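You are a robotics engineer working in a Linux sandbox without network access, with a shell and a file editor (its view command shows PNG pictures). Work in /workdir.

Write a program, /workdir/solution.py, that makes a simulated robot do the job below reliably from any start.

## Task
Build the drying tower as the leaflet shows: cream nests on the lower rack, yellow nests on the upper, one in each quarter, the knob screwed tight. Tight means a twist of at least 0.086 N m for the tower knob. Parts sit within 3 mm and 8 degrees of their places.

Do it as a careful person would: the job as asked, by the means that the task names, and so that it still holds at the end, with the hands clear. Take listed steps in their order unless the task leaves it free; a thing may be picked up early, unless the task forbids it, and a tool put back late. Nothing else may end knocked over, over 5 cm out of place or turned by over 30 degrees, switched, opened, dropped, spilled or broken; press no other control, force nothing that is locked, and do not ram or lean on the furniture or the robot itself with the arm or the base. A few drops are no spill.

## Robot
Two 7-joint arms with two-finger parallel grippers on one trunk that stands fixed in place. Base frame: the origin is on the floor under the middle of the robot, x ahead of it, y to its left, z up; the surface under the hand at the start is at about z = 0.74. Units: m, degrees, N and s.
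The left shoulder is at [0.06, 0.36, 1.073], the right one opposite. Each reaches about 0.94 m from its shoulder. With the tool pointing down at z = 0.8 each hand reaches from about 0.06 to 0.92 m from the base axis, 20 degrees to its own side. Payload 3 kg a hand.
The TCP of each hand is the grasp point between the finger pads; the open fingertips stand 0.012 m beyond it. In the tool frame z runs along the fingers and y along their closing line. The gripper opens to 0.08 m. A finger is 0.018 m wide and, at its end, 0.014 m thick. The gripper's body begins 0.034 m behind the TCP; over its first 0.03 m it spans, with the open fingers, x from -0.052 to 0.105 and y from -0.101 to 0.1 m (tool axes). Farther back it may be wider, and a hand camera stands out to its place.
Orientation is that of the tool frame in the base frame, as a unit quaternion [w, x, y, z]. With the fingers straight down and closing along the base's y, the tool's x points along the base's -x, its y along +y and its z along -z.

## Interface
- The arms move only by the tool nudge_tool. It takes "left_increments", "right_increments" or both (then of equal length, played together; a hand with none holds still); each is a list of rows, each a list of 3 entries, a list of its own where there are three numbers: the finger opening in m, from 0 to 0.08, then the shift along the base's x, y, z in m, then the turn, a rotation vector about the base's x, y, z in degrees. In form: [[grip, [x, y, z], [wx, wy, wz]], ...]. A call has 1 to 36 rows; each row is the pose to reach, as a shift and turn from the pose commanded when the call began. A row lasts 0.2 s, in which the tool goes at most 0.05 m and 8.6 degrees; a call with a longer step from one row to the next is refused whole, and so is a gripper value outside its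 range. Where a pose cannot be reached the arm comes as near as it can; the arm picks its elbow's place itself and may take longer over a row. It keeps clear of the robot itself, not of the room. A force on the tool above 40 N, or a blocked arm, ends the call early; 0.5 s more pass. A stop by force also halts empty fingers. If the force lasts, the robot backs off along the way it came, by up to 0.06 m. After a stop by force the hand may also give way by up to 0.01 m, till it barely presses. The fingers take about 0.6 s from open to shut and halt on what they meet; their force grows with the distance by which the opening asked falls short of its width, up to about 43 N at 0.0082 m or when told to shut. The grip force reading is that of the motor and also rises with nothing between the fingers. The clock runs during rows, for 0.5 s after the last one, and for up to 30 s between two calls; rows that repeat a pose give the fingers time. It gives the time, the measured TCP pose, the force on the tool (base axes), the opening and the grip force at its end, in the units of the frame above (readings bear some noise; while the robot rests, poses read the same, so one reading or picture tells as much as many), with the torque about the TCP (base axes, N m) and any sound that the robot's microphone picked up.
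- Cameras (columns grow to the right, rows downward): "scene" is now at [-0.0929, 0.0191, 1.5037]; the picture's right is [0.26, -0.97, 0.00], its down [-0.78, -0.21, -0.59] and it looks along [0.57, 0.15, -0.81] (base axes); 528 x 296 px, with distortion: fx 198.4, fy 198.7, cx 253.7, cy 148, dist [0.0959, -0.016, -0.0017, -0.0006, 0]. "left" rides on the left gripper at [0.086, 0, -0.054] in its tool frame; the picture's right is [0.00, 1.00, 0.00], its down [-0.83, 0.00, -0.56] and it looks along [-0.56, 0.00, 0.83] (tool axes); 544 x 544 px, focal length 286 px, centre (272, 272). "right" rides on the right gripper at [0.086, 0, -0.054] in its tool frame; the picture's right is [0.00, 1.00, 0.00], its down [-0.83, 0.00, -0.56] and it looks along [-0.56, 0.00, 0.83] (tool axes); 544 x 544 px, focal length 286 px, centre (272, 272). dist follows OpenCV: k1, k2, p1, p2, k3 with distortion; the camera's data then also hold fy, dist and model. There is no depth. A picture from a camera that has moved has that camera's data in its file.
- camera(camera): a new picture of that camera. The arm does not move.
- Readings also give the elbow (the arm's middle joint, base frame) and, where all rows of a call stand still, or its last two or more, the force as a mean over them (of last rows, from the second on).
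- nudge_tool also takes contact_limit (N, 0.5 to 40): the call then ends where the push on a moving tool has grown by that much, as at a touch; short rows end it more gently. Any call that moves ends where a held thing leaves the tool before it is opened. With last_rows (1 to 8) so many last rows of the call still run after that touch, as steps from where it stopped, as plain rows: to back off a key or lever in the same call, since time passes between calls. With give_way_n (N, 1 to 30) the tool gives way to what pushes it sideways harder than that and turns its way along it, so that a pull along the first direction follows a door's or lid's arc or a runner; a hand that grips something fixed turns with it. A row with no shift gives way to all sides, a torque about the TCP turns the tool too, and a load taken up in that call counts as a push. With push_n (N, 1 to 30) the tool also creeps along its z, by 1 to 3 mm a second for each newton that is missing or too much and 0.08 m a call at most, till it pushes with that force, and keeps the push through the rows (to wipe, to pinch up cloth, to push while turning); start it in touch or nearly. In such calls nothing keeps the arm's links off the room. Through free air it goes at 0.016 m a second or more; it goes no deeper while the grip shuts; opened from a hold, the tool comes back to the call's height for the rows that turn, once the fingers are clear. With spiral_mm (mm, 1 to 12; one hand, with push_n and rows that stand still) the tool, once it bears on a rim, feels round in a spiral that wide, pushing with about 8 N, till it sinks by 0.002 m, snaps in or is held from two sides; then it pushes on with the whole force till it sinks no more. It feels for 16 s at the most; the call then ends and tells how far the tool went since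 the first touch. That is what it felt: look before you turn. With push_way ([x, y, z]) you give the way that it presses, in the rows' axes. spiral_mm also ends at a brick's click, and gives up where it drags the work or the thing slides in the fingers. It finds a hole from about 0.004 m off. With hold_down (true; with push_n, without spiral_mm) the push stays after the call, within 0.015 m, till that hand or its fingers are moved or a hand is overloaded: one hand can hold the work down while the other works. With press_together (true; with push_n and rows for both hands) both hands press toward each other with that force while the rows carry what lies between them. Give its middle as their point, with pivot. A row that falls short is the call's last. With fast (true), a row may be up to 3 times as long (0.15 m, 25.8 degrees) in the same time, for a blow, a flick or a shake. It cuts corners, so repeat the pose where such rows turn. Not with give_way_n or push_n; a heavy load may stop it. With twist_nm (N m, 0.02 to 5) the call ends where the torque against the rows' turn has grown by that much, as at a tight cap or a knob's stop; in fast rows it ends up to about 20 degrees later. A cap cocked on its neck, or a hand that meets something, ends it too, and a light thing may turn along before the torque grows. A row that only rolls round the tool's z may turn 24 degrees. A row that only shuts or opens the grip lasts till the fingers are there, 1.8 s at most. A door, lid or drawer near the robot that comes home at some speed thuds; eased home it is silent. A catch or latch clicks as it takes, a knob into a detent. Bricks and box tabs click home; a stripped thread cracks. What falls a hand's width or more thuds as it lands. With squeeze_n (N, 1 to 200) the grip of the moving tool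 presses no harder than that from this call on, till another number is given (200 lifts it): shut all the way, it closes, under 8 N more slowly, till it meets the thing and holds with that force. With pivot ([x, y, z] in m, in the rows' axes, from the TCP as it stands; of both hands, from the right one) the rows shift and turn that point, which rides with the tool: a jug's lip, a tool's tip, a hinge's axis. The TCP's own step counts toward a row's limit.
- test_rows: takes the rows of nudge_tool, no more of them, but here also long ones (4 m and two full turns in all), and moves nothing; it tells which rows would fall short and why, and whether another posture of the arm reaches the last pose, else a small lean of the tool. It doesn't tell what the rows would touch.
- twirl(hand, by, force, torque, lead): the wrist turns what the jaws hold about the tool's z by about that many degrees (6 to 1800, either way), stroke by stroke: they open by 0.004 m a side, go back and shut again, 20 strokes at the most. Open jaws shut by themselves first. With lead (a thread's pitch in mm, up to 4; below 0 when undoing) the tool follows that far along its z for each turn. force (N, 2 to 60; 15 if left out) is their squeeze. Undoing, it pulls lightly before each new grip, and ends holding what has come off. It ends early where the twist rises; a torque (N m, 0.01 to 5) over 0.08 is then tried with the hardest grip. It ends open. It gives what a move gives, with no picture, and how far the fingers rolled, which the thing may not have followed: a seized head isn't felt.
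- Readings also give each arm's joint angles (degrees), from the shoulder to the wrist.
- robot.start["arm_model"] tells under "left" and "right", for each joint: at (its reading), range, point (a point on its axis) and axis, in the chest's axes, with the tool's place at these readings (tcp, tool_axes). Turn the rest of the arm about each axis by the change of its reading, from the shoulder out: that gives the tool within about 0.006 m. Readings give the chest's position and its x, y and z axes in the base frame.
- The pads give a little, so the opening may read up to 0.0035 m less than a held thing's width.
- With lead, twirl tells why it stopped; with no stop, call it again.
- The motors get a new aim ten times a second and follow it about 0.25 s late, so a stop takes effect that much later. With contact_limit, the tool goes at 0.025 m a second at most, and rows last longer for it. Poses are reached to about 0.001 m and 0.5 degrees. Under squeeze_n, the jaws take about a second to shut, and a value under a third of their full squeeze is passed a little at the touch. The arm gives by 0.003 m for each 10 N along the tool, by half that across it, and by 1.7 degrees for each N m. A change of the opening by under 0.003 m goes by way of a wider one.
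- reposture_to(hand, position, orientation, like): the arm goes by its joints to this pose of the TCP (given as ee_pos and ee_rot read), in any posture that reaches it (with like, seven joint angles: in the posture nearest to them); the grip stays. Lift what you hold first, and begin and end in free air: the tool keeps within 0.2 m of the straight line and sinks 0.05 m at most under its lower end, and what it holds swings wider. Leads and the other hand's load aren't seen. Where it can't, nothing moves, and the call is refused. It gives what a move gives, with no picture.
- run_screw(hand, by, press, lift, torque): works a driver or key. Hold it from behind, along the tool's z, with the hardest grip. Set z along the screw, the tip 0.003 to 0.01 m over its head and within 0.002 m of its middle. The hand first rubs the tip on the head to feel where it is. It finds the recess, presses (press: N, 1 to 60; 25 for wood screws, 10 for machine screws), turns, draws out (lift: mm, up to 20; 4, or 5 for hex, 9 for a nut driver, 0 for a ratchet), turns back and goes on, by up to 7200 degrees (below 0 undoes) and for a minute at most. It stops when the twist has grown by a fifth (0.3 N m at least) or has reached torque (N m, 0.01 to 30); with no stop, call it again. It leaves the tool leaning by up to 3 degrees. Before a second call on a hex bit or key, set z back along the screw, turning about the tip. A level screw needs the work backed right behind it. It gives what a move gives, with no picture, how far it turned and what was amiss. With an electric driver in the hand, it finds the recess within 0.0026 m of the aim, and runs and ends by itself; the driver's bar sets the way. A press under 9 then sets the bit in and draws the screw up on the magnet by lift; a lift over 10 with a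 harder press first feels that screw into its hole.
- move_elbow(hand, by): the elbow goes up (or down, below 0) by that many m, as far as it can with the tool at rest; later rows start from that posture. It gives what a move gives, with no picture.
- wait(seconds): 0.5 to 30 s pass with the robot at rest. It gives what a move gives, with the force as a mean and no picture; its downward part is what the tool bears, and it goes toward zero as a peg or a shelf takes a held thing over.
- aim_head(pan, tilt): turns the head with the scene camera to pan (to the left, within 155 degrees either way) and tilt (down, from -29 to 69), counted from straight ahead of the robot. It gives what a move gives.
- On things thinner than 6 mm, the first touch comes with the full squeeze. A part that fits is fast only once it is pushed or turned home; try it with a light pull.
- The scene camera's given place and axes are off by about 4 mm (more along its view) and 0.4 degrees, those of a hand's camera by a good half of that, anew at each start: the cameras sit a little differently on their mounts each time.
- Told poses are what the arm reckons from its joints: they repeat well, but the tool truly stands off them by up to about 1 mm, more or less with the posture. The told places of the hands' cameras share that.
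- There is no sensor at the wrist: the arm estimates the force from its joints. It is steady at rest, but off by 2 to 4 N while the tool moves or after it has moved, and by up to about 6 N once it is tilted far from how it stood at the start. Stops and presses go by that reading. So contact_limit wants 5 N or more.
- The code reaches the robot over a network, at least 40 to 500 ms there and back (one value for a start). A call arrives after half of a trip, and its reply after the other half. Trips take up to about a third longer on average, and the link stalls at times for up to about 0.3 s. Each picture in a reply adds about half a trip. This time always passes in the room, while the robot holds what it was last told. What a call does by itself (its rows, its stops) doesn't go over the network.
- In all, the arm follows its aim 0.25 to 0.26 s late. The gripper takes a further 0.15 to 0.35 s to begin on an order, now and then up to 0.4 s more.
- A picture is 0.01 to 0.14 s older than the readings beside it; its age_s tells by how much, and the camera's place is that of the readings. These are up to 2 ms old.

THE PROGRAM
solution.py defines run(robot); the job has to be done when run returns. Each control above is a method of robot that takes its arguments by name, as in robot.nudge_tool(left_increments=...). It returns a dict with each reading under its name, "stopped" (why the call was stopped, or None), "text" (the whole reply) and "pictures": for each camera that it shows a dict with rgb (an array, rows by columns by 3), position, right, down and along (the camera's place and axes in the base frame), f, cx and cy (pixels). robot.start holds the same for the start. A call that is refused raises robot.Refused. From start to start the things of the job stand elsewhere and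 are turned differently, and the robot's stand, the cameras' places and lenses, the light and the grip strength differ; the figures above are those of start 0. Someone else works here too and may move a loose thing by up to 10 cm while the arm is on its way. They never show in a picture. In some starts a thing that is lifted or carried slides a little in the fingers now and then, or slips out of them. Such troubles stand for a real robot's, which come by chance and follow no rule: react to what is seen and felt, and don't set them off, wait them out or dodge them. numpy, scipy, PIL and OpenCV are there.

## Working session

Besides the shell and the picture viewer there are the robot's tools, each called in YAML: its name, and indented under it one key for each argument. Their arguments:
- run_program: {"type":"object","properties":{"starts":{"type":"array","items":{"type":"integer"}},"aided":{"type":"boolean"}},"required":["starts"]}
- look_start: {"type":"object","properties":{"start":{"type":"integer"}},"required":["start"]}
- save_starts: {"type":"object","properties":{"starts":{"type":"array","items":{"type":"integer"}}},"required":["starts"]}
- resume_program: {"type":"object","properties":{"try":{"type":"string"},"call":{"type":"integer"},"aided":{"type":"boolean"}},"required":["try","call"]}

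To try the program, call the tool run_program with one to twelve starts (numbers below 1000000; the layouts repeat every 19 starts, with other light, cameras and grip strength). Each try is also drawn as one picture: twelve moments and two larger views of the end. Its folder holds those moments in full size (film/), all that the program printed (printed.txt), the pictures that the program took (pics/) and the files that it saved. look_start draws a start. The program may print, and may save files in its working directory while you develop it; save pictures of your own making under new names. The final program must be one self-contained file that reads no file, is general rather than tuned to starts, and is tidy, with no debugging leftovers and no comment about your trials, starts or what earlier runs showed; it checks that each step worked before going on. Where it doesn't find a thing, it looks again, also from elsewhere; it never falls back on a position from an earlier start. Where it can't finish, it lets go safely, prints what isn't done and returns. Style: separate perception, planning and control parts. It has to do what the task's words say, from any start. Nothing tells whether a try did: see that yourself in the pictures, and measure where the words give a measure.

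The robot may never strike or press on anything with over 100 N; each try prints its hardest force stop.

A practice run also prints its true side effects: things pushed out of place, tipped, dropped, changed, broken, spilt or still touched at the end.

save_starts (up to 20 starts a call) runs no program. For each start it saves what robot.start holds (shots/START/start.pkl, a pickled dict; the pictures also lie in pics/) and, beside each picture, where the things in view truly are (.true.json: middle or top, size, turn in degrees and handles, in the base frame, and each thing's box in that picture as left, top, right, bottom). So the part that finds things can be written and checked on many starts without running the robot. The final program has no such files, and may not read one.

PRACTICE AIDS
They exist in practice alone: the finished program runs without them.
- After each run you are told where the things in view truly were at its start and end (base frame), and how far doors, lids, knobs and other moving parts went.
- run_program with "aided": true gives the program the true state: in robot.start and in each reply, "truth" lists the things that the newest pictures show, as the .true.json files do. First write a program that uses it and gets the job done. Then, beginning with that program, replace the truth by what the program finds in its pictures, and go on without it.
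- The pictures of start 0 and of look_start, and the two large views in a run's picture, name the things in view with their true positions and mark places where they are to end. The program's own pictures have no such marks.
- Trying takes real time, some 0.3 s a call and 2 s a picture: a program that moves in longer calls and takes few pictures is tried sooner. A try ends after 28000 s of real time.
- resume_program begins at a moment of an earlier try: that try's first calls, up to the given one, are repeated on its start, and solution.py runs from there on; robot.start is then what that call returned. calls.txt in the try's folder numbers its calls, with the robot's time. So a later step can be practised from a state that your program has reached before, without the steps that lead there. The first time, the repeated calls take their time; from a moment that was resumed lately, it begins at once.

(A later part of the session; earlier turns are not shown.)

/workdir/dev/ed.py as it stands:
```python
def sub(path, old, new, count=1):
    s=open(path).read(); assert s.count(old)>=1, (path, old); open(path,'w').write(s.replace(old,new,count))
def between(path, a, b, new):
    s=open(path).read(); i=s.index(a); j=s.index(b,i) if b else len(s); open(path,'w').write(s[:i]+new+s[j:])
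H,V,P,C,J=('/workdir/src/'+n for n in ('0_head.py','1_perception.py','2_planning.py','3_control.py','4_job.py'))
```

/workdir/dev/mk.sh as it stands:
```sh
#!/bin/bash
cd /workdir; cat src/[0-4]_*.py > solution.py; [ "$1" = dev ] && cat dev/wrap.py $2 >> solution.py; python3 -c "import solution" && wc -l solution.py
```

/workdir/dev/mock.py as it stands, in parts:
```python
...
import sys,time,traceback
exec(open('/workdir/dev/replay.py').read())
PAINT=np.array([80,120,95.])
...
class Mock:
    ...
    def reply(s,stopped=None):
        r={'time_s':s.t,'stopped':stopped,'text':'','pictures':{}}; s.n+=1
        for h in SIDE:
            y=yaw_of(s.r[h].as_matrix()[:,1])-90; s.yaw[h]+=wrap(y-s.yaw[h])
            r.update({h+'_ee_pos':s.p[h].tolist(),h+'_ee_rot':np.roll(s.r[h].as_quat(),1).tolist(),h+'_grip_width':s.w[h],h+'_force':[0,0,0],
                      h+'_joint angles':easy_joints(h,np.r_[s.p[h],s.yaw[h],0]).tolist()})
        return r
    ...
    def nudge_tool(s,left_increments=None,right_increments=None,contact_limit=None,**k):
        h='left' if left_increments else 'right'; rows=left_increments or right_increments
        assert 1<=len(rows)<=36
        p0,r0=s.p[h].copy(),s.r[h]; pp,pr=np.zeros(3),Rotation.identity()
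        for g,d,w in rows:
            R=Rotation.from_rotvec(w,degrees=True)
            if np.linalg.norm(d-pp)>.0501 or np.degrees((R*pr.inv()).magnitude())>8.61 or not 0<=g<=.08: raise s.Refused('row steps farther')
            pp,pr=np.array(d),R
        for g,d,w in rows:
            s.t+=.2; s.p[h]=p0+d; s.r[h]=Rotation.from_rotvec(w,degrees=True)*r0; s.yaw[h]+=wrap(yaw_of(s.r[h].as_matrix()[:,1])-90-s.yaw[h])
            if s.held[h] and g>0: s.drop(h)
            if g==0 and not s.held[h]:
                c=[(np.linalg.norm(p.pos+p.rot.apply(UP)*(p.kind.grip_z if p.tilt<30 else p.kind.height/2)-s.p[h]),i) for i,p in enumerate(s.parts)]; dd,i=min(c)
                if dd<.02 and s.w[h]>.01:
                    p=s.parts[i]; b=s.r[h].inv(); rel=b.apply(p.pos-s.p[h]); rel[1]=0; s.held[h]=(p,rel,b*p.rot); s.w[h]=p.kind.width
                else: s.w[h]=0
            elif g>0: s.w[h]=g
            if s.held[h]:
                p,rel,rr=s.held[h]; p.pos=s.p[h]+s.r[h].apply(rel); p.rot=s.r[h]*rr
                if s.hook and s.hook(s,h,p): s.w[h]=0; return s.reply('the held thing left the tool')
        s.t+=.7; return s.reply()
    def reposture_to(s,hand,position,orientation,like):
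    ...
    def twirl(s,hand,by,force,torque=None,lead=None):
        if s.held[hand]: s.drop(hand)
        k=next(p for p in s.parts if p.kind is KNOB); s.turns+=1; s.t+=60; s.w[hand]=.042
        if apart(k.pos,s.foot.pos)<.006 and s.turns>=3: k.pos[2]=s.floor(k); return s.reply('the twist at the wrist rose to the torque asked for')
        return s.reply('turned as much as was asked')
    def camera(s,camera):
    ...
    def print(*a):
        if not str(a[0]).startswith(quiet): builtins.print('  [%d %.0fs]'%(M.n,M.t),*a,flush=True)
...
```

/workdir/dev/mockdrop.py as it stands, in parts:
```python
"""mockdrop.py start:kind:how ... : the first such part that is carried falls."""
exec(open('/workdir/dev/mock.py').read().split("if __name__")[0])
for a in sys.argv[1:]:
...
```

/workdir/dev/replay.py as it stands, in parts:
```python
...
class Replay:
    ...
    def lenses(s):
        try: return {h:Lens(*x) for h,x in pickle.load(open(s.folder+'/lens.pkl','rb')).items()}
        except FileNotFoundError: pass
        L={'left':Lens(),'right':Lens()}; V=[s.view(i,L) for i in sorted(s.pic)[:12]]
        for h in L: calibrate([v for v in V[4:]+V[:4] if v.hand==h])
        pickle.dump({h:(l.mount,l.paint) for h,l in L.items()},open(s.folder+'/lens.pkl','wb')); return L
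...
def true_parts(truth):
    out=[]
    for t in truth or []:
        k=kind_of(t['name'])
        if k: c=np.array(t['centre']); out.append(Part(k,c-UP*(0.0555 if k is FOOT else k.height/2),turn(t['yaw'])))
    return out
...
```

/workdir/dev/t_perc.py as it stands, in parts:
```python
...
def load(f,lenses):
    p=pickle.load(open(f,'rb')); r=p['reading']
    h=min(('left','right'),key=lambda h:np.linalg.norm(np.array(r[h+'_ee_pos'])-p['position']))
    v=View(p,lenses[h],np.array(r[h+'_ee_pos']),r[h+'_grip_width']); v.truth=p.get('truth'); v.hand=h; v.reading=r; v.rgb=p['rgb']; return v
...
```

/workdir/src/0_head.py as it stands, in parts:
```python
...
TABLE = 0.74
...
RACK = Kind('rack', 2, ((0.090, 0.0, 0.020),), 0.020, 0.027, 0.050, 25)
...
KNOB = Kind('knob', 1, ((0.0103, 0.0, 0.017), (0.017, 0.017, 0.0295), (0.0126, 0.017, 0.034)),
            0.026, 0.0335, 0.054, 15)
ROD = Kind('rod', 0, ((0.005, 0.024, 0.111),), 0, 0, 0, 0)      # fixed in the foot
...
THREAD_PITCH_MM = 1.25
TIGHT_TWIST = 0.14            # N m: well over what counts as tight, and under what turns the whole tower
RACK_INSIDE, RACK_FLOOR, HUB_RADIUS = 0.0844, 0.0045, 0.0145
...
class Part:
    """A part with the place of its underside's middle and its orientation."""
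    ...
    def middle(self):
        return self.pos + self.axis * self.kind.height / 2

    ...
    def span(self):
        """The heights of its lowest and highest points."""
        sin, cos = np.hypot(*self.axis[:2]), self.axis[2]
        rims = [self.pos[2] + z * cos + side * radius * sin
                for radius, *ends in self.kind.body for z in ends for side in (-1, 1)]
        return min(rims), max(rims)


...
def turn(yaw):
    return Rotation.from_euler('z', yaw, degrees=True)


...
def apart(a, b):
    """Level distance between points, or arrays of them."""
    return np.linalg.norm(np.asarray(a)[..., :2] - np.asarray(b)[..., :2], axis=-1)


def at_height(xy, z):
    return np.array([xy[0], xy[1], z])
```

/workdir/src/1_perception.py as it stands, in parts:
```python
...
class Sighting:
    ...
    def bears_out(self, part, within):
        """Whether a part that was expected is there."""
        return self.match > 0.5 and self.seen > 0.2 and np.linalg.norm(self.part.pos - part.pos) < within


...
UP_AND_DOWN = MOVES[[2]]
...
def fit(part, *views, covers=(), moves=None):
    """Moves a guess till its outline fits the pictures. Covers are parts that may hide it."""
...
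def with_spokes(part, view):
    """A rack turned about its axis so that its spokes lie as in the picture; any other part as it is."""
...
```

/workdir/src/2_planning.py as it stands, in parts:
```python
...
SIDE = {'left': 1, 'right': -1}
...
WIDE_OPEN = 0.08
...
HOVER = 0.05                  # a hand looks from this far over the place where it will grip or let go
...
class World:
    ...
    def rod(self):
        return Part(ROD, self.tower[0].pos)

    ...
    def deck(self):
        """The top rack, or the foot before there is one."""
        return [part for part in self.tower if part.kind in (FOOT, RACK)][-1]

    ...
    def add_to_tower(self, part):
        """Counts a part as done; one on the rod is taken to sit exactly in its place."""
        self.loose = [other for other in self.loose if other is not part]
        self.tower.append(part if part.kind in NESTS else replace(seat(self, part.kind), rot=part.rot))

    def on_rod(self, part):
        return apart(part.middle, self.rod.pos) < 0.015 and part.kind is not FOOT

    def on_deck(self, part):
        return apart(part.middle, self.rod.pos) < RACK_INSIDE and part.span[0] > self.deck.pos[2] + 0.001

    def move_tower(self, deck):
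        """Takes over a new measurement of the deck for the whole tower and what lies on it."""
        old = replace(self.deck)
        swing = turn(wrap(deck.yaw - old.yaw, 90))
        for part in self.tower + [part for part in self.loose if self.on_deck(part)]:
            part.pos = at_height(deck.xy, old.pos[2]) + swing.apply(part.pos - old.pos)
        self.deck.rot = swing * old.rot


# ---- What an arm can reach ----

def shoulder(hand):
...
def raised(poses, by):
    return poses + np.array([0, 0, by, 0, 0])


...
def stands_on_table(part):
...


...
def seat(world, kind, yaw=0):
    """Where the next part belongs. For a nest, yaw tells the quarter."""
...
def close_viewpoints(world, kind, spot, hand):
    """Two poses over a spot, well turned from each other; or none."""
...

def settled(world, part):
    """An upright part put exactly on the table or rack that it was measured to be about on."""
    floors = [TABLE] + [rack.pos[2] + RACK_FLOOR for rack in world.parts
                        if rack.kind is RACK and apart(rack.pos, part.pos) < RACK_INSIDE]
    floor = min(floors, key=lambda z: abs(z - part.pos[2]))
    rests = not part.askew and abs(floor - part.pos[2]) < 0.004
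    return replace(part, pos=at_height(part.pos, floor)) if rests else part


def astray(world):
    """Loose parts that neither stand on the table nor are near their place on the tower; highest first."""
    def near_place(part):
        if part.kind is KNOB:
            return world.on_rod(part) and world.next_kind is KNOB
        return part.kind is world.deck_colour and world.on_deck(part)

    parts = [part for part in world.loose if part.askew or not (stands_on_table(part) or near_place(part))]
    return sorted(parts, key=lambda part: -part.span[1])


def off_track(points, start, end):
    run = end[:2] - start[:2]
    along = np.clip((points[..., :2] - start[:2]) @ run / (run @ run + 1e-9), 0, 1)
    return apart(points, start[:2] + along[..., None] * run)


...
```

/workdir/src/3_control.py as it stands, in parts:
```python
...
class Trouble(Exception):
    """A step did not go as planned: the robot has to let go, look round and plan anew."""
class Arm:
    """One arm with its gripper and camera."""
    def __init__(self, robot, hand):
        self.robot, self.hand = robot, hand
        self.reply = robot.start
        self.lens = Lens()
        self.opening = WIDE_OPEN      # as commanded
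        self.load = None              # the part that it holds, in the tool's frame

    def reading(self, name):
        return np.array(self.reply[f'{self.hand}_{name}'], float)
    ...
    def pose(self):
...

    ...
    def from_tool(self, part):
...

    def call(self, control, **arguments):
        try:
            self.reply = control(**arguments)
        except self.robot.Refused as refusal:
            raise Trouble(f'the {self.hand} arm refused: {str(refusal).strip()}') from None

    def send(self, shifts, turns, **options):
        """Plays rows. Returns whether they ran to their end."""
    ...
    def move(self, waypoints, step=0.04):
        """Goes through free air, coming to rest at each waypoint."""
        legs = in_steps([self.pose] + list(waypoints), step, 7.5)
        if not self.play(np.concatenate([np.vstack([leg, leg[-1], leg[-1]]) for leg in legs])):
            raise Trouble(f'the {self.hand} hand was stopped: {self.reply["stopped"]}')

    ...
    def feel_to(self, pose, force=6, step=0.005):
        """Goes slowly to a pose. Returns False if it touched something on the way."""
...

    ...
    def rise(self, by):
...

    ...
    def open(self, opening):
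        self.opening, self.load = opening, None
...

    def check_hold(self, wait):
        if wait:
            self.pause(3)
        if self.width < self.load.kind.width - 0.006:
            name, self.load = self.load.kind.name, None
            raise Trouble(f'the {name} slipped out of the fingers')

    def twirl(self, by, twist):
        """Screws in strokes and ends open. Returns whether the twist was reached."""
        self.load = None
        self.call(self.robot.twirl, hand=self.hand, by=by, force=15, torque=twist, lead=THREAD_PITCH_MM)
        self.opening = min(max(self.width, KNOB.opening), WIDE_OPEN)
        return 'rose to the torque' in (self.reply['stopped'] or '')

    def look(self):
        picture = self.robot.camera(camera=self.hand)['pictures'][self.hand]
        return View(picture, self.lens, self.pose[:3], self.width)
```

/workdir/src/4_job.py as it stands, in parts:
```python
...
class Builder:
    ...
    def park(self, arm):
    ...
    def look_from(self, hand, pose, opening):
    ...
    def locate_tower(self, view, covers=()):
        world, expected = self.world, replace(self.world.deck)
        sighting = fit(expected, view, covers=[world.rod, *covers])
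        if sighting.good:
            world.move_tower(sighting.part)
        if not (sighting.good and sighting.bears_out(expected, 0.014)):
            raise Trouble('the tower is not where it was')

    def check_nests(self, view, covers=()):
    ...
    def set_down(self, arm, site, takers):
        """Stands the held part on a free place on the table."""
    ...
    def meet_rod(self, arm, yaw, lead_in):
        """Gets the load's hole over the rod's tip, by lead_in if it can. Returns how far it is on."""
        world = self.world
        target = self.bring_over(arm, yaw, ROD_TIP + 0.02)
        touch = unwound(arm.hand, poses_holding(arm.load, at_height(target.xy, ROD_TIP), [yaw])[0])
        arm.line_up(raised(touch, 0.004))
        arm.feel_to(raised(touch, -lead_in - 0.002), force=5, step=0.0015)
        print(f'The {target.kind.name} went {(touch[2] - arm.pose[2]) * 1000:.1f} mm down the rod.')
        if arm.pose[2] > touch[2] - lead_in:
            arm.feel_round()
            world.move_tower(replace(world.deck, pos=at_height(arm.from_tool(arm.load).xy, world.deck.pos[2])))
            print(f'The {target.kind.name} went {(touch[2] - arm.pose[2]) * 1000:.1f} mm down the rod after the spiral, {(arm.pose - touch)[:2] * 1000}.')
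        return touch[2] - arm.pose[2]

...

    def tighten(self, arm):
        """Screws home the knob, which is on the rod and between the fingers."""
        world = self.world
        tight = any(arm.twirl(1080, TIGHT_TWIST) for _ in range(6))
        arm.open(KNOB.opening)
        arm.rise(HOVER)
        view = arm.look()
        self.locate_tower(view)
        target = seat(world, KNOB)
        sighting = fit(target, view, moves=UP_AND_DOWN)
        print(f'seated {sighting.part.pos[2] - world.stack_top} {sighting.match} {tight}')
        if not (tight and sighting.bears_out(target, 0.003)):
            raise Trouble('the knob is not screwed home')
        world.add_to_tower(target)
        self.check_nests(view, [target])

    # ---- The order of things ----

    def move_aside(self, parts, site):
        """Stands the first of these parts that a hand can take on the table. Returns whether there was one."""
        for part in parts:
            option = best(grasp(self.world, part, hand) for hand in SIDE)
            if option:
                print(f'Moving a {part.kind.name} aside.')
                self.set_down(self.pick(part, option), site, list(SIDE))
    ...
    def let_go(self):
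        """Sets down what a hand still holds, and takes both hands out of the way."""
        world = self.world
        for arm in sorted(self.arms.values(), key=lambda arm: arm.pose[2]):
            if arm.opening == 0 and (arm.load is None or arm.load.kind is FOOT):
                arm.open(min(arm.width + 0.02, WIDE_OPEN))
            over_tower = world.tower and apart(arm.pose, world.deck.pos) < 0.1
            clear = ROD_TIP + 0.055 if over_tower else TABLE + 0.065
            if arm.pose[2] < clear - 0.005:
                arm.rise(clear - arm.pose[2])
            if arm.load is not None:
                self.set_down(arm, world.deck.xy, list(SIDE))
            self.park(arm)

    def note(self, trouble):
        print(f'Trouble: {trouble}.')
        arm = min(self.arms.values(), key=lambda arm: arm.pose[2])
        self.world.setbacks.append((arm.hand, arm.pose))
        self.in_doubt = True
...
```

View /tmp/a.png

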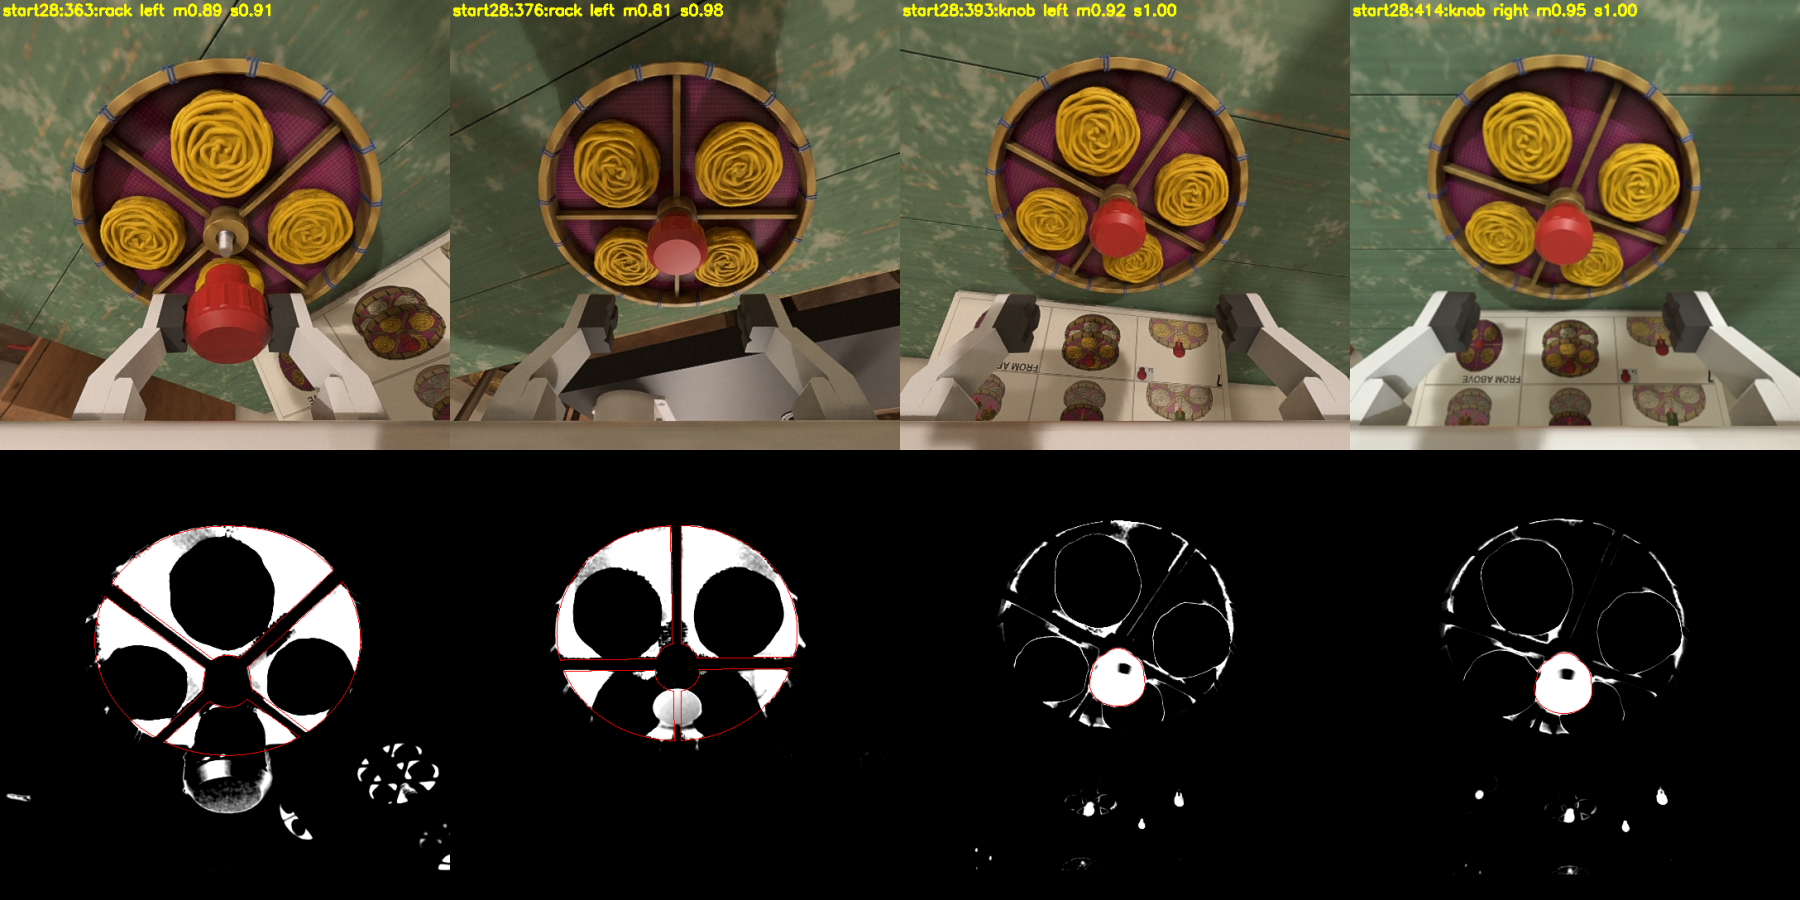

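```bash
cd /workdir && cat > /tmp/tw.py <<'EOF'
import pickle,glob,re
for f in sorted(glob.glob('runs/*/calls.pkl')):
    L=pickle.load(open(f,'rb'))
    for i,(n,kw,r) in enumerate(L):
        if n=='twirl' and 'as much as' not in (r['stopped'] or ''):
            def foot(js):
                for j in js:
                    for t in L[j][2].get('truth',[]) if L[j][0]=='camera' else []:
                        if 'foot' in t['name'] or ('pink' in t['name'] and 0): return t['yaw']
            h=kw['hand']
            extra={k:v for k,v in r.items() if not k.startswith(('left','right','chest','head','pict','truth','text','time','stopped'))}
            print(f[5:-10],i,kw.get('torque'),kw['force'],foot(range(i,0,-1)),foot(range(i,len(L))),r[h+'_moment'],extra,(r['stopped'] or '')[:50])
L=pickle.load(open('runs/015_start28/calls.pkl','rb')); print(L[372][2]['text'][-900:])
EOF
python3 /tmp/tw.py | cut -c1-330
```

```text
010_start0 334 0.14 15 -101.0 -105.0 [-0.44, -0.04, -0.07] {'fingers rolled': 1060.0, 'strokes': 7} 
010_start0 335 0.14 15 -101.0 -105.0 [-0.3, -0.22, -0.01] {'fingers rolled': 900.0, 'strokes': 6} 
010_start0 336 0.14 15 -101.0 -105.0 [-0.22, -0.12, -0.07] {'fingers rolled': 209.0, 'strokes': 4} the twist at the wrist rose to the torque asked fo
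012_start1 336 0.14 15 -100.0 -101.0 [-0.34, 0.0, 0.03] {'fingers rolled': 1070.0, 'strokes': 7} 
012_start1 337 0.14 15 -100.0 -101.0 [-0.08, -0.29, 0.01] {'fingers rolled': 900.0, 'strokes': 6} 
012_start1 338 0.14 15 -100.0 -101.0 [-0.22, -0.26, 0.01] {'fingers rolled': 184.0, 'strokes': 4} the twist at the wrist rose to the torque asked fo
012_start1 529 0.14 15 -101.0 -103.0 [-0.15, -0.04, -0.08] {'fingers rolled': 1.0, 'strokes': 2} the twist at the wrist rose to the torque asked fo
012_start1 591 0.14 15 -103.0 -103.0 [-0.13, -0.17, 0.02] {'fingers rolled': 0.0, 'strokes': 2} the twist at the wrist rose to the torque asked fo
012_start11 339 0.14 15 -76.0 -77.0 [0.35, -0.16, 0.04] {'fingers rolled': 1050.0, 'strokes': 7} 
012_start11 340 0.14 15 -76.0 -77.0 [0.38, -0.14, -0.01] {'fingers rolled': 900.0, 'strokes': 6} 
012_start11 341 0.14 15 -76.0 -77.0 [0.47, -0.12, 0.14] {'fingers rolled': 364.0, 'strokes': 5} the twist at the wrist rose to the torque asked fo
012_start13 439 0.14 15 176.0 -178.0 [-0.08, 0.29, -0.04] {'fingers rolled': 1070.0, 'strokes': 7} 
012_start13 440 0.14 15 176.0 -178.0 [0.0, 0.3, 0.06] {'fingers rolled': 900.0, 'strokes': 6} 
012_start13 441 0.14 15 176.0 -178.0 [0.19, 0.1, -0.05] {'fingers rolled': 364.0, 'strokes': 5} the twist at the wrist rose to the torque asked fo
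012_start16 312 0.14 15 -97.0 -99.0 [0.03, -0.17, 0.16] {'fingers rolled': 1010.0, 'strokes': 7} 
012_start16 313 0.14 15 -97.0 -99.0 [-0.1, -0.11, -0.07] {'fingers rolled': 900.0, 'strokes': 6} 
012_start16 314 0.14 15 -97.0 -99.0 [0.04, -0.09, 0.04] {'fingers rolled': 365.0, 'strokes': 5} the twist at the wrist rose to the torque asked fo
012_start18 365 0.14 15 -64.0 -71.0 [-0.1, 0.18, -0.01] {'fingers rolled': 1080.0, 'strokes': 7} 
012_start18 366 0.14 15 -64.0 -71.0 [0.0, 0.24, 0.04] {'fingers rolled': 900.0, 'strokes': 6} 
012_start18 367 0.14 15 -64.0 -71.0 [-0.15, 0.1, -0.07] {'fingers rolled': 364.0, 'strokes': 5} the twist at the wrist rose to the torque asked fo
012_start3 320 0.14 15 -59.0 -65.0 [0.02, 0.22, 0.0] {'fingers rolled': 1080.0, 'strokes': 7} 
012_start3 321 0.14 15 -59.0 -65.0 [-0.04, 0.21, 0.1] {'fingers rolled': 900.0, 'strokes': 6} 
012_start3 322 0.14 15 -59.0 -65.0 [-0.27, -0.18, -0.05] {'fingers rolled': 184.0, 'strokes': 4} the twist at the wrist rose to the torque asked fo
012_start7 317 0.14 15 98.0 98.0 [-0.26, -0.2, 0.19] {'fingers rolled': 1070.0, 'strokes': 7} 
012_start7 318 0.14 15 98.0 98.0 [-0.07, -0.13, 0.2] {'fingers rolled': 900.0, 'strokes': 6} 
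012_start7 319 0.14 15 98.0 98.0 [-0.22, 0.04, 0.08] {'fingers rolled': 364.0, 'strokes': 5} the twist at the wrist rose to the torque asked fo
015_start21 387 0.14 15 154.0 157.0 [-0.12, 0.06, -0.13] {'fingers rolled': 1030.0, 'strokes': 7} 
015_start21 388 0.14 15 154.0 157.0 [-0.03, -0.05, 0.04] {'fingers rolled': 900.0, 'strokes': 6} 
015_start21 389 0.14 15 154.0 157.0 [-0.09, 0.12, -0.01] {'fingers rolled': 234.0, 'strokes': 4} the twist at the wrist rose to the torque asked fo
015_start28 370 0.14 15 -95.0 -115.0 [0.11, -0.25, -0.02] {'fingers rolled': 1080.0, 'strokes': 7} 
015_start28 371 0.14 15 -95.0 -115.0 [0.13, -0.3, 0.06] {'fingers rolled': 930.0, 'strokes': 6} 
015_start28 372 0.14 15 -95.0 -115.0 [0.11, -0.22, 0.06] {'fingers rolled': 134.0, 'strokes': 3} the twist at the wrist rose to the torque asked fo
015_start28 419 0.14 15 -115.0 -115.0 [-0.03, -0.14, 0.08] {'fingers rolled': 0.0, 'strokes': 2} the twist at the wrist rose to the torque asked fo
015_start4 348 0.14 15 -60.0 -55.0 [-0.02, 0.05, -0.03] {'fingers rolled': 1060.0, 'strokes': 7} 
015_start4 349 0.14 15 -60.0 -55.0 [-0.12, -0.15, -0.14] {'fingers rolled': 900.0, 'strokes': 6} 
015_start4 350 0.14 15 -60.0 -55.0 [-0.1, 0.1, -0.15] {'fingers rolled': 208.0, 'strokes': 4} the twist at the wrist rose to the torque asked fo
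: 839.6
left_ee_pos: [0.5392, 0.0491, 0.8641]
left_ee_rot: [0.002, 0.982, -0.188, 0.006]
left_force: [-1.8, -0.1, -0.4]
left_mean force: [-1.66, -0.38, -0.47]
left_moment: [0.11, -0.22, 0.06]
left_grip_width: 0.0511
left_finger_force: 0.0
left_joint angles: [-9.2, 29.0, 42.2, 122.0, -31.1, 39.2, -147.7]
left_elbow: [0.273, 0.3379, 1.3199]
right_ee_pos: [0.3803, -0.4399, 1.06]
right_ee_rot: [-0.002, 0.0, 1.0, 0.0]
right_force: [-1.9, 0.5, -1.0]
right_mean force: [-1.57, 0.29, -0.65]
right_moment: [0.08, -0.13, 0.13]
right_grip_width: 0.0601
right_finger_force: 0.1
right_joint angles: [-7.2, -39.6, -6.4, 156.5, -4.6, 63.2, -10.1]
right_elbow: [-0.0781, -0.352, 1.3689]
chest position: [-0.0001, 0.0, 1.0731]
chest axes: [[1.0, 0.0, 0.0], [0.0, 1.0, 0.0], [0.0, 0.0, 1.0]]
head pan, tilt: [13.8, 52.4]
fingers rolled: 134.0
strokes: 3
stopped: the twist at the wrist rose to the torque asked for
```

```bash
cd /workdir && grep -l twirl runs/00*/solution.py; for r in runs/00[2-6]*; do echo == $r; grep -n -i "twirl" $r/solution.py | cut -c1-200; grep -i -h "twist\|rolled\|twirl" $r/printed.txt $r/log.txt 2>/dev/null | cut -c1-260 | head -30; done
```

```text
runs/005_start0/solution.py
runs/008_start0/solution.py
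runs/009_start0/solution.py
runs/009_start10/solution.py
runs/009_start5/solution.py
== runs/002_start0
== runs/003_start0
== runs/004_start0
== runs/005_start0
61:        r = robot.twirl(hand='left', by=1080, force=15, torque=.12, lead=1.25); sync(L, r); say(L, 'tw'); 
tw 254.5 [0.5766, 0.0917, 0.8714] F [0.1, -0.9, -0.9] M [-0.11, -0.06, 0.07] w 0.0513 0.0 None {'fingers rolled': 1080.0, 'strokes': 7}
fingers rolled: 1080.0
tw 322.8 [0.5757, 0.092, 0.8706] F [-0.4, 0.9, 1.5] M [-0.29, -0.08, 0.06] w 0.0513 0.1 None {'fingers rolled': 940.0, 'strokes': 6}
tw 372.3 [0.575, 0.0916, 0.8702] F [0.3, 1.3, -0.3] M [-0.39, 0.03, 0.03] w 0.0513 0.1 the twist at the wrist rose to the torque asked for {'fingers rolled': 364.0, 'strokes': 5}
== runs/006_start0
```

```bash
cd /workdir && cat > /tmp/x_tw.py <<'EOF'
def _run(robot):
    arm = Arm(robot, 'right'); arm.opening = 0.054
    def truth():
        r = robot.camera(camera='right')
        return [(t['name'][:10], t['centre'], t['yaw']) for t in r['truth'] if 'knob' in t['name'] or 'foot' in t['name'] or 'pink' in t['name']]
    print(truth())
    for tq, by in [(0.03, 720), (0.05, 360), (0.07, 360), (0.09, 360), (0.11, 360), (0.14, 360), (0.14, 360), (0.18, 180), (0.22, 180), (0.28, 120), (0.35, 120)]:
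        arm.call(robot.twirl, hand='right', by=by, force=15, torque=tq, lead=1.25)
        print(tq, arm.reply['fingers rolled'], arm.reply['strokes'], (arm.reply['stopped'] or '')[:60], arm.pose.round(4), truth())
EOF
dev/mk.sh dev /tmp/x_tw.py
```

```text
1843 solution.py
```

resume_program:
  try: "012_start7"
  call: 318
  aided: true

```text
start 7: the program ran to its end; ended at 949 s after 23 calls; force stops 0; side effects: none; picture: runs/016_start7/film.png
truly, at the start (base frame, m): tower foot middle [0.642, -0.087, 0.796], turned 98.0 degrees; pink mesh rack middle [0.416, 0.223, 0.75], turned -93.0 degrees; cream steamed nest middle [0.505, 0.031, 0.748], turned 106.0 degrees; cream steamed nest middle [0.46, -0.053, 0.748], turned -34.0 degrees; cream steamed nest middle [0.527, -0.341, 0.748], turned -123.0 degrees; cream steamed nest middle [0.69, -0.28, 0.748], turned -153.0 degrees; pink mesh rack middle [0.653, 0.142, 0.75], turned -90.0 degrees; yellow steamed nest middle [0.362, -0.039, 0.748], turned 133.0 degrees; yellow steamed nest middle [0.438, -0.384, 0.748], turned 166.0 degrees; yellow steamed nest middle [0.609, -0.356, 0.748], turned 179.0 degrees; yellow steamed nest middle [0.501, -0.227, 0.748], turned 149.0 degrees; bamboo spacer middle [0.376, 0.036, 0.757], turned -107.0 degrees; tower knob middle [0.421, -0.234, 0.757], turned -95.0 degrees; ribbed sleeve middle [0.55, 0.43, 0.759], turned -90.0 degrees; lid middle [0.638, -0.75, 0.888], turned -90.0 degrees; slotted ribbon die middle [0.44, 0.43, 0.747], turned -60.0 degrees
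truly, at the end (base frame, m): tower foot middle [0.628, -0.081, 0.796], turned -123.0 degrees; pink mesh rack middle [0.628, -0.081, 0.828], turned 49.0 degrees; cream steamed nest middle [0.577, -0.084, 0.776], turned 140.0 degrees; pink mesh rack middle [0.629, -0.081, 0.774], turned 49.0 degrees; yellow steamed nest middle [0.68, -0.077, 0.83], turned -98.0 degrees; yellow steamed nest middle [0.623, -0.028, 0.83], turned -40.0 degrees; yellow steamed nest middle [0.576, -0.084, 0.83], turned -37.0 degrees; yellow steamed nest middle [0.632, -0.134, 0.83], turned -127.0 degrees; tower knob middle [0.628, -0.081, 0.855], turned -152.0 degrees; leaflet middle [0.879, -0.094, 0.873], turned -88.0 degrees; slotted ribbon die middle [0.44, 0.43, 0.747], turned -60.0 degrees; brass noodle die middle [0.4, 0.51, 0.747], turned -90.0 degrees; ribbed sleeve middle [0.55, 0.43, 0.759], turned -90.0 degrees; lock ring middle [0.4, 0.6, 0.748], turned -90.0 degrees; pipe barrel middle [0.62, 0.52, 0.792], turned -90.0 degrees
troubles 0 | [23 949s] 0.35 120.0 2  [ 6.28900e-01 -8.18000e-02  8.68600e-01 -5.55384e+01  4.80000e-02] [('tower foot', [0.628, -0.081, 0.796], -123.0), ('pink mes | cpu 1
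```

```bash
cd /workdir && grep -v STOPPED runs/016_start7/log.txt | cut -c1-420
```

```text
[1 721s] [('tower foot', [0.631, -0.081, 0.796], 98.0), ('pink mesh ', [0.631, -0.081, 0.828], -90.0), ('pink mesh ', [0.63, -0.082, 0.774], -91.0), ('tower knob', [0.631, -0.081, 0.856], 92.0)]
[3 744s] 0.03 2.0 2 the twist at the wrist rose to the torque asked for [ 0.6305 -0.0808  0.8695 77.9816  0.3394] [('tower foot', [0.63, -0.081, 0.796], 98.0), ('pink mesh ', [0.63, -0.081, 0.828], -90.0), ('pink mesh ', [0.63, -0.082, 0.774], -91.0), ('tower knob', [0.63, -0.081, 0.856], 90.0)]
[5 823s] 0.05 343.0 11 the twist at the wrist rose to the torque asked for [ 6.30200e-01 -8.13000e-02  8.68900e-01  8.93508e+01  2.45400e-01] [('tower foot', [0.63, -0.081, 0.796], 98.0), ('pink mesh ', [0.63, -0.081, 0.828], -90.0), ('pink mesh ', [0.63, -0.081, 0.774], -91.0), ('tower knob', [0.63, -0.081, 0.855], 100.0)]
[7 837s] 0.07 2.0 2 the twist at the wrist rose to the torque asked for [ 6.30200e-01 -8.14000e-02  8.68900e-01  8.45696e+01  2.61900e-01] [('tower foot', [0.63, -0.081, 0.796], 98.0), ('pink mesh ', [0.63, -0.081, 0.828], -90.0), ('pink mesh ', [0.63, -0.081, 0.774], -91.0), ('tower knob', [0.63, -0.081, 0.855], 94.0)]
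[9 851s] 0.09 2.0 2 the twist at the wrist rose to the torque asked for [ 0.6303 -0.0813  0.8689 78.5537  0.2823] [('tower foot', [0.63, -0.081, 0.796], 98.0), ('pink mesh ', [0.63, -0.081, 0.828], -90.0), ('pink mesh ', [0.63, -0.081, 0.774], -91.0), ('tower knob', [0.63, -0.081, 0.855], 87.0)]
[11 865s] 0.11 2.0 2 the twist at the wrist rose to the torque asked for [ 0.6303 -0.0813  0.8689 77.0146  0.2872] [('tower foot', [0.63, -0.081, 0.796], 98.0), ('pink mesh ', [0.63, -0.081, 0.828], -90.0), ('pink mesh ', [0.63, -0.081, 0.774], -91.0), ('tower knob', [0.63, -0.081, 0.855], 85.0)]
[13 879s] 0.14 2.0 2 the twist at the wrist rose to the torque asked for [ 0.6303 -0.0811  0.869  73.7388  0.2979] [('tower foot', [0.63, -0.081, 0.796], 98.0), ('pink mesh ', [0.63, -0.081, 0.828], -90.0), ('pink mesh ', [0.63, -0.081, 0.774], -91.0), ('tower knob', [0.63, -0.081, 0.855], 81.0)]
[15 892s] 0.14 1.0 2 the twist at the wrist rose to the torque asked for [ 0.6303 -0.081   0.869  72.0201  0.3034] [('tower foot', [0.63, -0.081, 0.796], 98.0), ('pink mesh ', [0.63, -0.081, 0.828], -90.0), ('pink mesh ', [0.63, -0.081, 0.774], -90.0), ('tower knob', [0.63, -0.081, 0.855], 80.0)]
[17 907s] 0.18 2.0 2 the twist at the wrist rose to the torque asked for [ 0.6302 -0.0813  0.869  68.2376  0.2846] [('tower foot', [0.63, -0.081, 0.796], 98.0), ('pink mesh ', [0.63, -0.081, 0.828], -90.0), ('pink mesh ', [0.63, -0.081, 0.774], -90.0), ('tower knob', [0.63, -0.081, 0.855], 76.0)]
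[19 921s] 0.22 2.0 2 the twist at the wrist rose to the torque asked for [ 0.63   -0.0814  0.8689 64.0105  0.3523] [('tower foot', [0.63, -0.081, 0.796], 99.0), ('pink mesh ', [0.63, -0.08, 0.828], -89.0), ('pink mesh ', [0.629, -0.081, 0.774], -89.0), ('tower knob', [0.63, -0.081, 0.855], 73.0)]
[21 931s] 0.28 120.0 2  [ 6.29600e-01 -8.19000e-02  8.68600e-01 -5.57946e+01 -6.00000e-03] [('tower foot', [0.63, -0.082, 0.796], -14.0), ('pink mesh ', [0.63, -0.082, 0.828], 158.0), ('pink mesh ', [0.63, -0.082, 0.774], 158.0), ('tower knob', [0.63, -0.082, 0.855], -42.0)]
[23 949s] 0.35 120.0 2  [ 6.28900e-01 -8.18000e-02  8.68600e-01 -5.55384e+01  4.80000e-02] [('tower foot', [0.628, -0.081, 0.796], -123.0), ('pink mesh ', [0.628, -0.081, 0.828], 49.0), ('pink mesh ', [0.629, -0.081, 0.774], 49.0), ('tower knob', [0.628, -0.081, 0.855], -152.0)]
```

```bash
cd /workdir && cat > /tmp/e.py <<'EOF'
exec(open('/workdir/dev/ed.py').read())
sub(H,"TIGHT_TWIST = 0.14 ","TIGHT_TWIST = 0.16 ")
between(P,'def settled(','def off_track(','''def settled(world, part):
    """A part put exactly on the rod, table or rack that it was measured to be about on."""
    if part.kind is KNOB and apart(part.middle, world.rod.pos) < 0.01:
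        return Part(KNOB, at_height(world.rod.pos, part.middle[2] - KNOB.height / 2))
    floors = [TABLE] + [rack.pos[2] + RACK_FLOOR for rack in world.parts
                        if rack.kind is RACK and apart(rack.pos, part.pos) < RACK_INSIDE]
    floor = min(floors, key=lambda z: abs(z - part.pos[2]))
    rests = not part.askew and abs(floor - part.pos[2]) < 0.004
    return replace(part, pos=at_height(part.pos, floor)) if rests else part


def astray(world):
    """Loose parts that neither stand on the table nor are near their place on the tower; highest first."""
    def near_place(part):
        if part.kind is KNOB:      # it may be screwed on, so it is never pulled off a full stack
            return world.on_rod(part) and RACK not in world.missing
        return part.kind is world.deck_colour and world.on_deck(part) and not part.askew

    parts = [part for part in world.loose if not (stands_on_table(part) or near_place(part))]
    return sorted(parts, key=lambda part: -part.span[1])


''')
sub(C,'''        self.load = None              # the part that it holds, in the tool's frame
''','''        self.load = None              # the part that it holds, in the tool's frame
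        self.last_stop = None         # why a call last ended early
''')
sub(C,'''            raise Trouble(f'the {self.hand} arm refused: {str(refusal).strip()}') from None
''','''            raise Trouble(f'the {self.hand} arm refused: {str(refusal).strip()}') from None
        self.last_stop = self.reply['stopped'] or self.last_stop
''')
sub(C,'''{self.reply["stopped"]}')''','''{self.last_stop}')''')
between(C,'    def twirl(','    def look(','''    def screw(self, turns, twist):
        """Screws in strokes for so many turns at most, and ends open. Returns whether the twist was reached."""
        self.load = None
        for _ in range(turns // 3):
            self.call(self.robot.twirl, hand=self.hand, by=1080, force=15, torque=twist, lead=THREAD_PITCH_MM)
            self.opening = min(max(self.width, KNOB.opening), WIDE_OPEN)
            stop = self.reply['stopped'] or ''
            if stop and 'as much as was asked' not in stop:
                return 'rose to the torque' in stop
        return False

''')
sub(J,'''        sighting = fit(expected, view, covers=[world.rod, *covers])
        if sighting.good:
''','''        guesses = expected, with_spokes(expected, view)
        sighting = max((fit(guess, view, covers=[world.rod, *covers]) for guess in guesses), key=quality)
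        if sighting.good:
''')
between(J,'    def tighten(','    # ---- The order of things','''    def tighten(self, arm):
        """Screws home the knob, which is on the rod and between the fingers."""
        world = self.world
        tight = arm.screw(15, TIGHT_TWIST)
        world.shift_tower(arm.pose)
        arm.open(KNOB.opening)
        arm.rise(HOVER)
        other_sides = close_viewpoints(world, KNOB, seat(world, KNOB).middle, arm.hand)
        for pose in [arm.pose] + [option.pose for option in other_sides] if tight else ():
            view = self.look_from(arm.hand, pose, KNOB.opening)
            self.locate_tower(view, [seat(world, KNOB)])
            knob = seat(world, KNOB)
            sighting = fit(knob, view, moves=UP_AND_DOWN)
            print(f'seated {sighting.part.pos[2] - world.stack_top} {sighting.match}')
            if sighting.bears_out(knob, 0.003):
                world.add_to_tower(knob)
                return self.check_nests(view, [knob])
        raise Trouble('the knob is not screwed home')

''')
sub(J,"world.move_tower(replace(world.deck, pos=at_height(arm.from_tool(arm.load).xy, world.deck.pos[2])))","world.shift_tower(arm.from_tool(arm.load).xy)")
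sub(P,'''        self.deck.rot = swing * old.rot
''','''        self.deck.rot = swing * old.rot

    def shift_tower(self, xy):
        self.move_tower(replace(self.deck, pos=at_height(xy, self.deck.pos[2])))
''')
sub(J,'''            if arm.load is not None:
                self.set_down(arm, world.deck.xy, list(SIDE))
            self.park(arm)
''','''            try:
                if arm.load is not None:
                    self.set_down(arm, world.deck.xy, list(SIDE))
            finally:
                if arm.load is not None:
                    arm.put_straight_down()
            self.park(arm)
''')
sub(C,'''    def check_hold(''','''    def put_straight_down(self):
        """Lowers the load onto whatever is under it, and lets it go."""
        self.feel_to(raised(self.pose, TABLE - self.from_tool(self.load).span[0]), force=5)
        self.open(self.load.kind.opening)

    def check_hold(''')
EOF
python3 /tmp/e.py; grep -h "twirl" runs/015_start4/log.txt; python3 - <<'EOF'
import pickle
L=pickle.load(open('/workdir/runs/015_start4/calls.pkl','rb'))
for i in (348,349,350): print(repr(L[i][2]['stopped']), L[i][2]['text'][-200:])
EOF
```

```text
[350 786s] STOPPED twirl the twist at the wrist rose to the torque asked for
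None ight_elbow: [0.262, -0.1689, 1.2441]
chest position: [-0.0, 0.0002, 1.073]
chest axes: [[1.0, 0.0, 0.0], [0.0, 1.0, 0.0], [0.0, 0.0, 1.0]]
head pan, tilt: [7.0, 50.4]
fingers rolled: 1060.0
strokes: 7
None ight_elbow: [0.2621, -0.1661, 1.2409]
chest position: [-0.0, 0.0002, 1.073]
chest axes: [[1.0, 0.0, 0.0], [0.0, 1.0, 0.0], [0.0, 0.0, 1.0]]
head pan, tilt: [7.0, 50.4]
fingers rolled: 900.0
strokes: 6
'the twist at the wrist rose to the torque asked for' 0.0002, 1.073]
chest axes: [[1.0, 0.0, 0.0], [0.0, 1.0, 0.0], [0.0, 0.0, 1.0]]
head pan, tilt: [7.0, 50.4]
fingers rolled: 208.0
strokes: 4
stopped: the twist at the wrist rose to the torque asked for
```

```bash
cd /workdir && python3 - <<'EOF'
import pickle,glob,collections,re
C=collections.Counter()
for f in glob.glob('/workdir/runs/*/calls.pkl'):
    for n,kw,r in pickle.load(open(f,'rb')):
        if r.get('stopped'): C[n,re.sub(r'[\d.]+|left|right','#',r['stopped'])[:170]]+=1
for k,v in C.items(): print(v,k)
EOF
```

```text
9 ('nudge_tool', 'stopped in row # (# hand): the held thing # the tool; the commanded pose is now the measured one')
107 ('nudge_tool', "stopped in row # (# hand): the force on the tool changed by as much as was asked; the commanded pose now lies on the row's line, as far along as the tool got")
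23 ('twirl', 'the twist at the wrist rose to the torque asked for')
16 ('nudge_tool', 'stopped in row # (# hand): it sank and bears again, or is held from two sides; the commanded pose is now the measured one')
5 ('nudge_tool', 'stopped in row # (# hand): the force on the tool passed its limit at # N (the readings are from after the stop); the commanded pose is now the measured one')
```

```bash
cd /workdir && cat > /tmp/e.py <<'EOF'
exec(open('/workdir/dev/ed.py').read())
sub(C,'''            stop = self.reply['stopped'] or ''
            if stop and 'as much as was asked' not in stop:
                return 'rose to the torque' in stop
''','''            if self.reply['stopped']:
                return 'rose to the torque' in self.reply['stopped']
''')
sub('/workdir/dev/mock.py',"return s.reply('turned as much as was asked')","return s.reply()")
EOF
python3 /tmp/e.py
cat > /tmp/t.py <<'EOF'
exec(open('/workdir/dev/replay.py').read())
R=Replay('/workdir/runs/015_start28'); L=R.lenses()
for c in (376,423):
    v=R.view(c,L); T=true_parts(v.truth); k=[t for t in T if t.kind is KNOB][0]; rack=max((t for t in T if t.kind is RACK),key=lambda t:t.pos[2])
    s=fit(k,v,moves=UP_AND_DOWN); print(c,s.match,s.seen,s.part.pos-k.pos)
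    g=replace(rack,rot=turn(-2)); 
    for q in (g,with_spokes(g,v)):
        s=fit(q,v,covers=[Part(ROD,at_height(k.pos,TABLE)),k]); print('  ',s.match,s.seen,s.part.yaw,rack.yaw)
EOF
python3 /tmp/t.py
```

```text
376 -0.08364720642566681 1.0 [ 0.          0.         -0.01704819]
   0.6645600199699402 0.901118657610867 9.915686799866043 -22.0
   0.8252460360527039 0.9057768924302789 68.44789584469271 -22.0
423 0.7437887191772461 1.0 [0.         0.         0.00064582]
   0.6808260679244995 0.911070110701107 7.168511132146305 -22.0
   0.8784250020980835 0.9081161027916436 68.39039022969841 -22.0
```

```bash
cd /workdir && export OMP_NUM_THREADS=1 OPENBLAS_NUM_THREADS=1; (python3 dev/mockdrop.py 4:knob:deck > /tmp/m1.txt 2>&1 &) ; python3 dev/mockdrop.py 9:knob:rod | cut -c1-200; sleep 25; cut -c1-200 /tmp/m1.txt; dev/mk.sh dev
```

```text
== 9:knob:rod
  [148 266s] Moving a yellow nest aside.
  [302 535s] Trouble: the knob slipped out of the fingers.
  [319 568s] fallen knob [0.548 0.047 0.863] (array([0.548 , 0.0471, 0.8606]), array([0., 0., 1.]))
  [333 768s] The tower is built and its knob is tight.
9 13 ('nests max 1.1', [('foo', 0.74), ('rac', 0.818), ('rac', 0.764), ('spa', 0.784), ('kno', 0.838)]) 54s
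== 4:knob:deck
  [29 65s] Moving the foot to where both hands can work on it.
   DROP [0.6018 0.0753 0.8555] [ 0.94 -0.35  0.  ]
  [285 504s] Trouble: the knob slipped out of the fingers.
  [304 542s] fallen knob [0.595 0.08  0.87 ] (array([0.6023, 0.0751, 0.8549]), array([ 0.94, -0.35,  0.01]))
  [304 542s] Moving a knob aside.
  [377 867s] The tower is built and its knob is tight.
4 13 ('nests max 1.6', [('foo', 0.74), ('rac', 0.818), ('rac', 0.764), ('spa', 0.784), ('kno', 0.838)]) 64s
1857 solution.py
```

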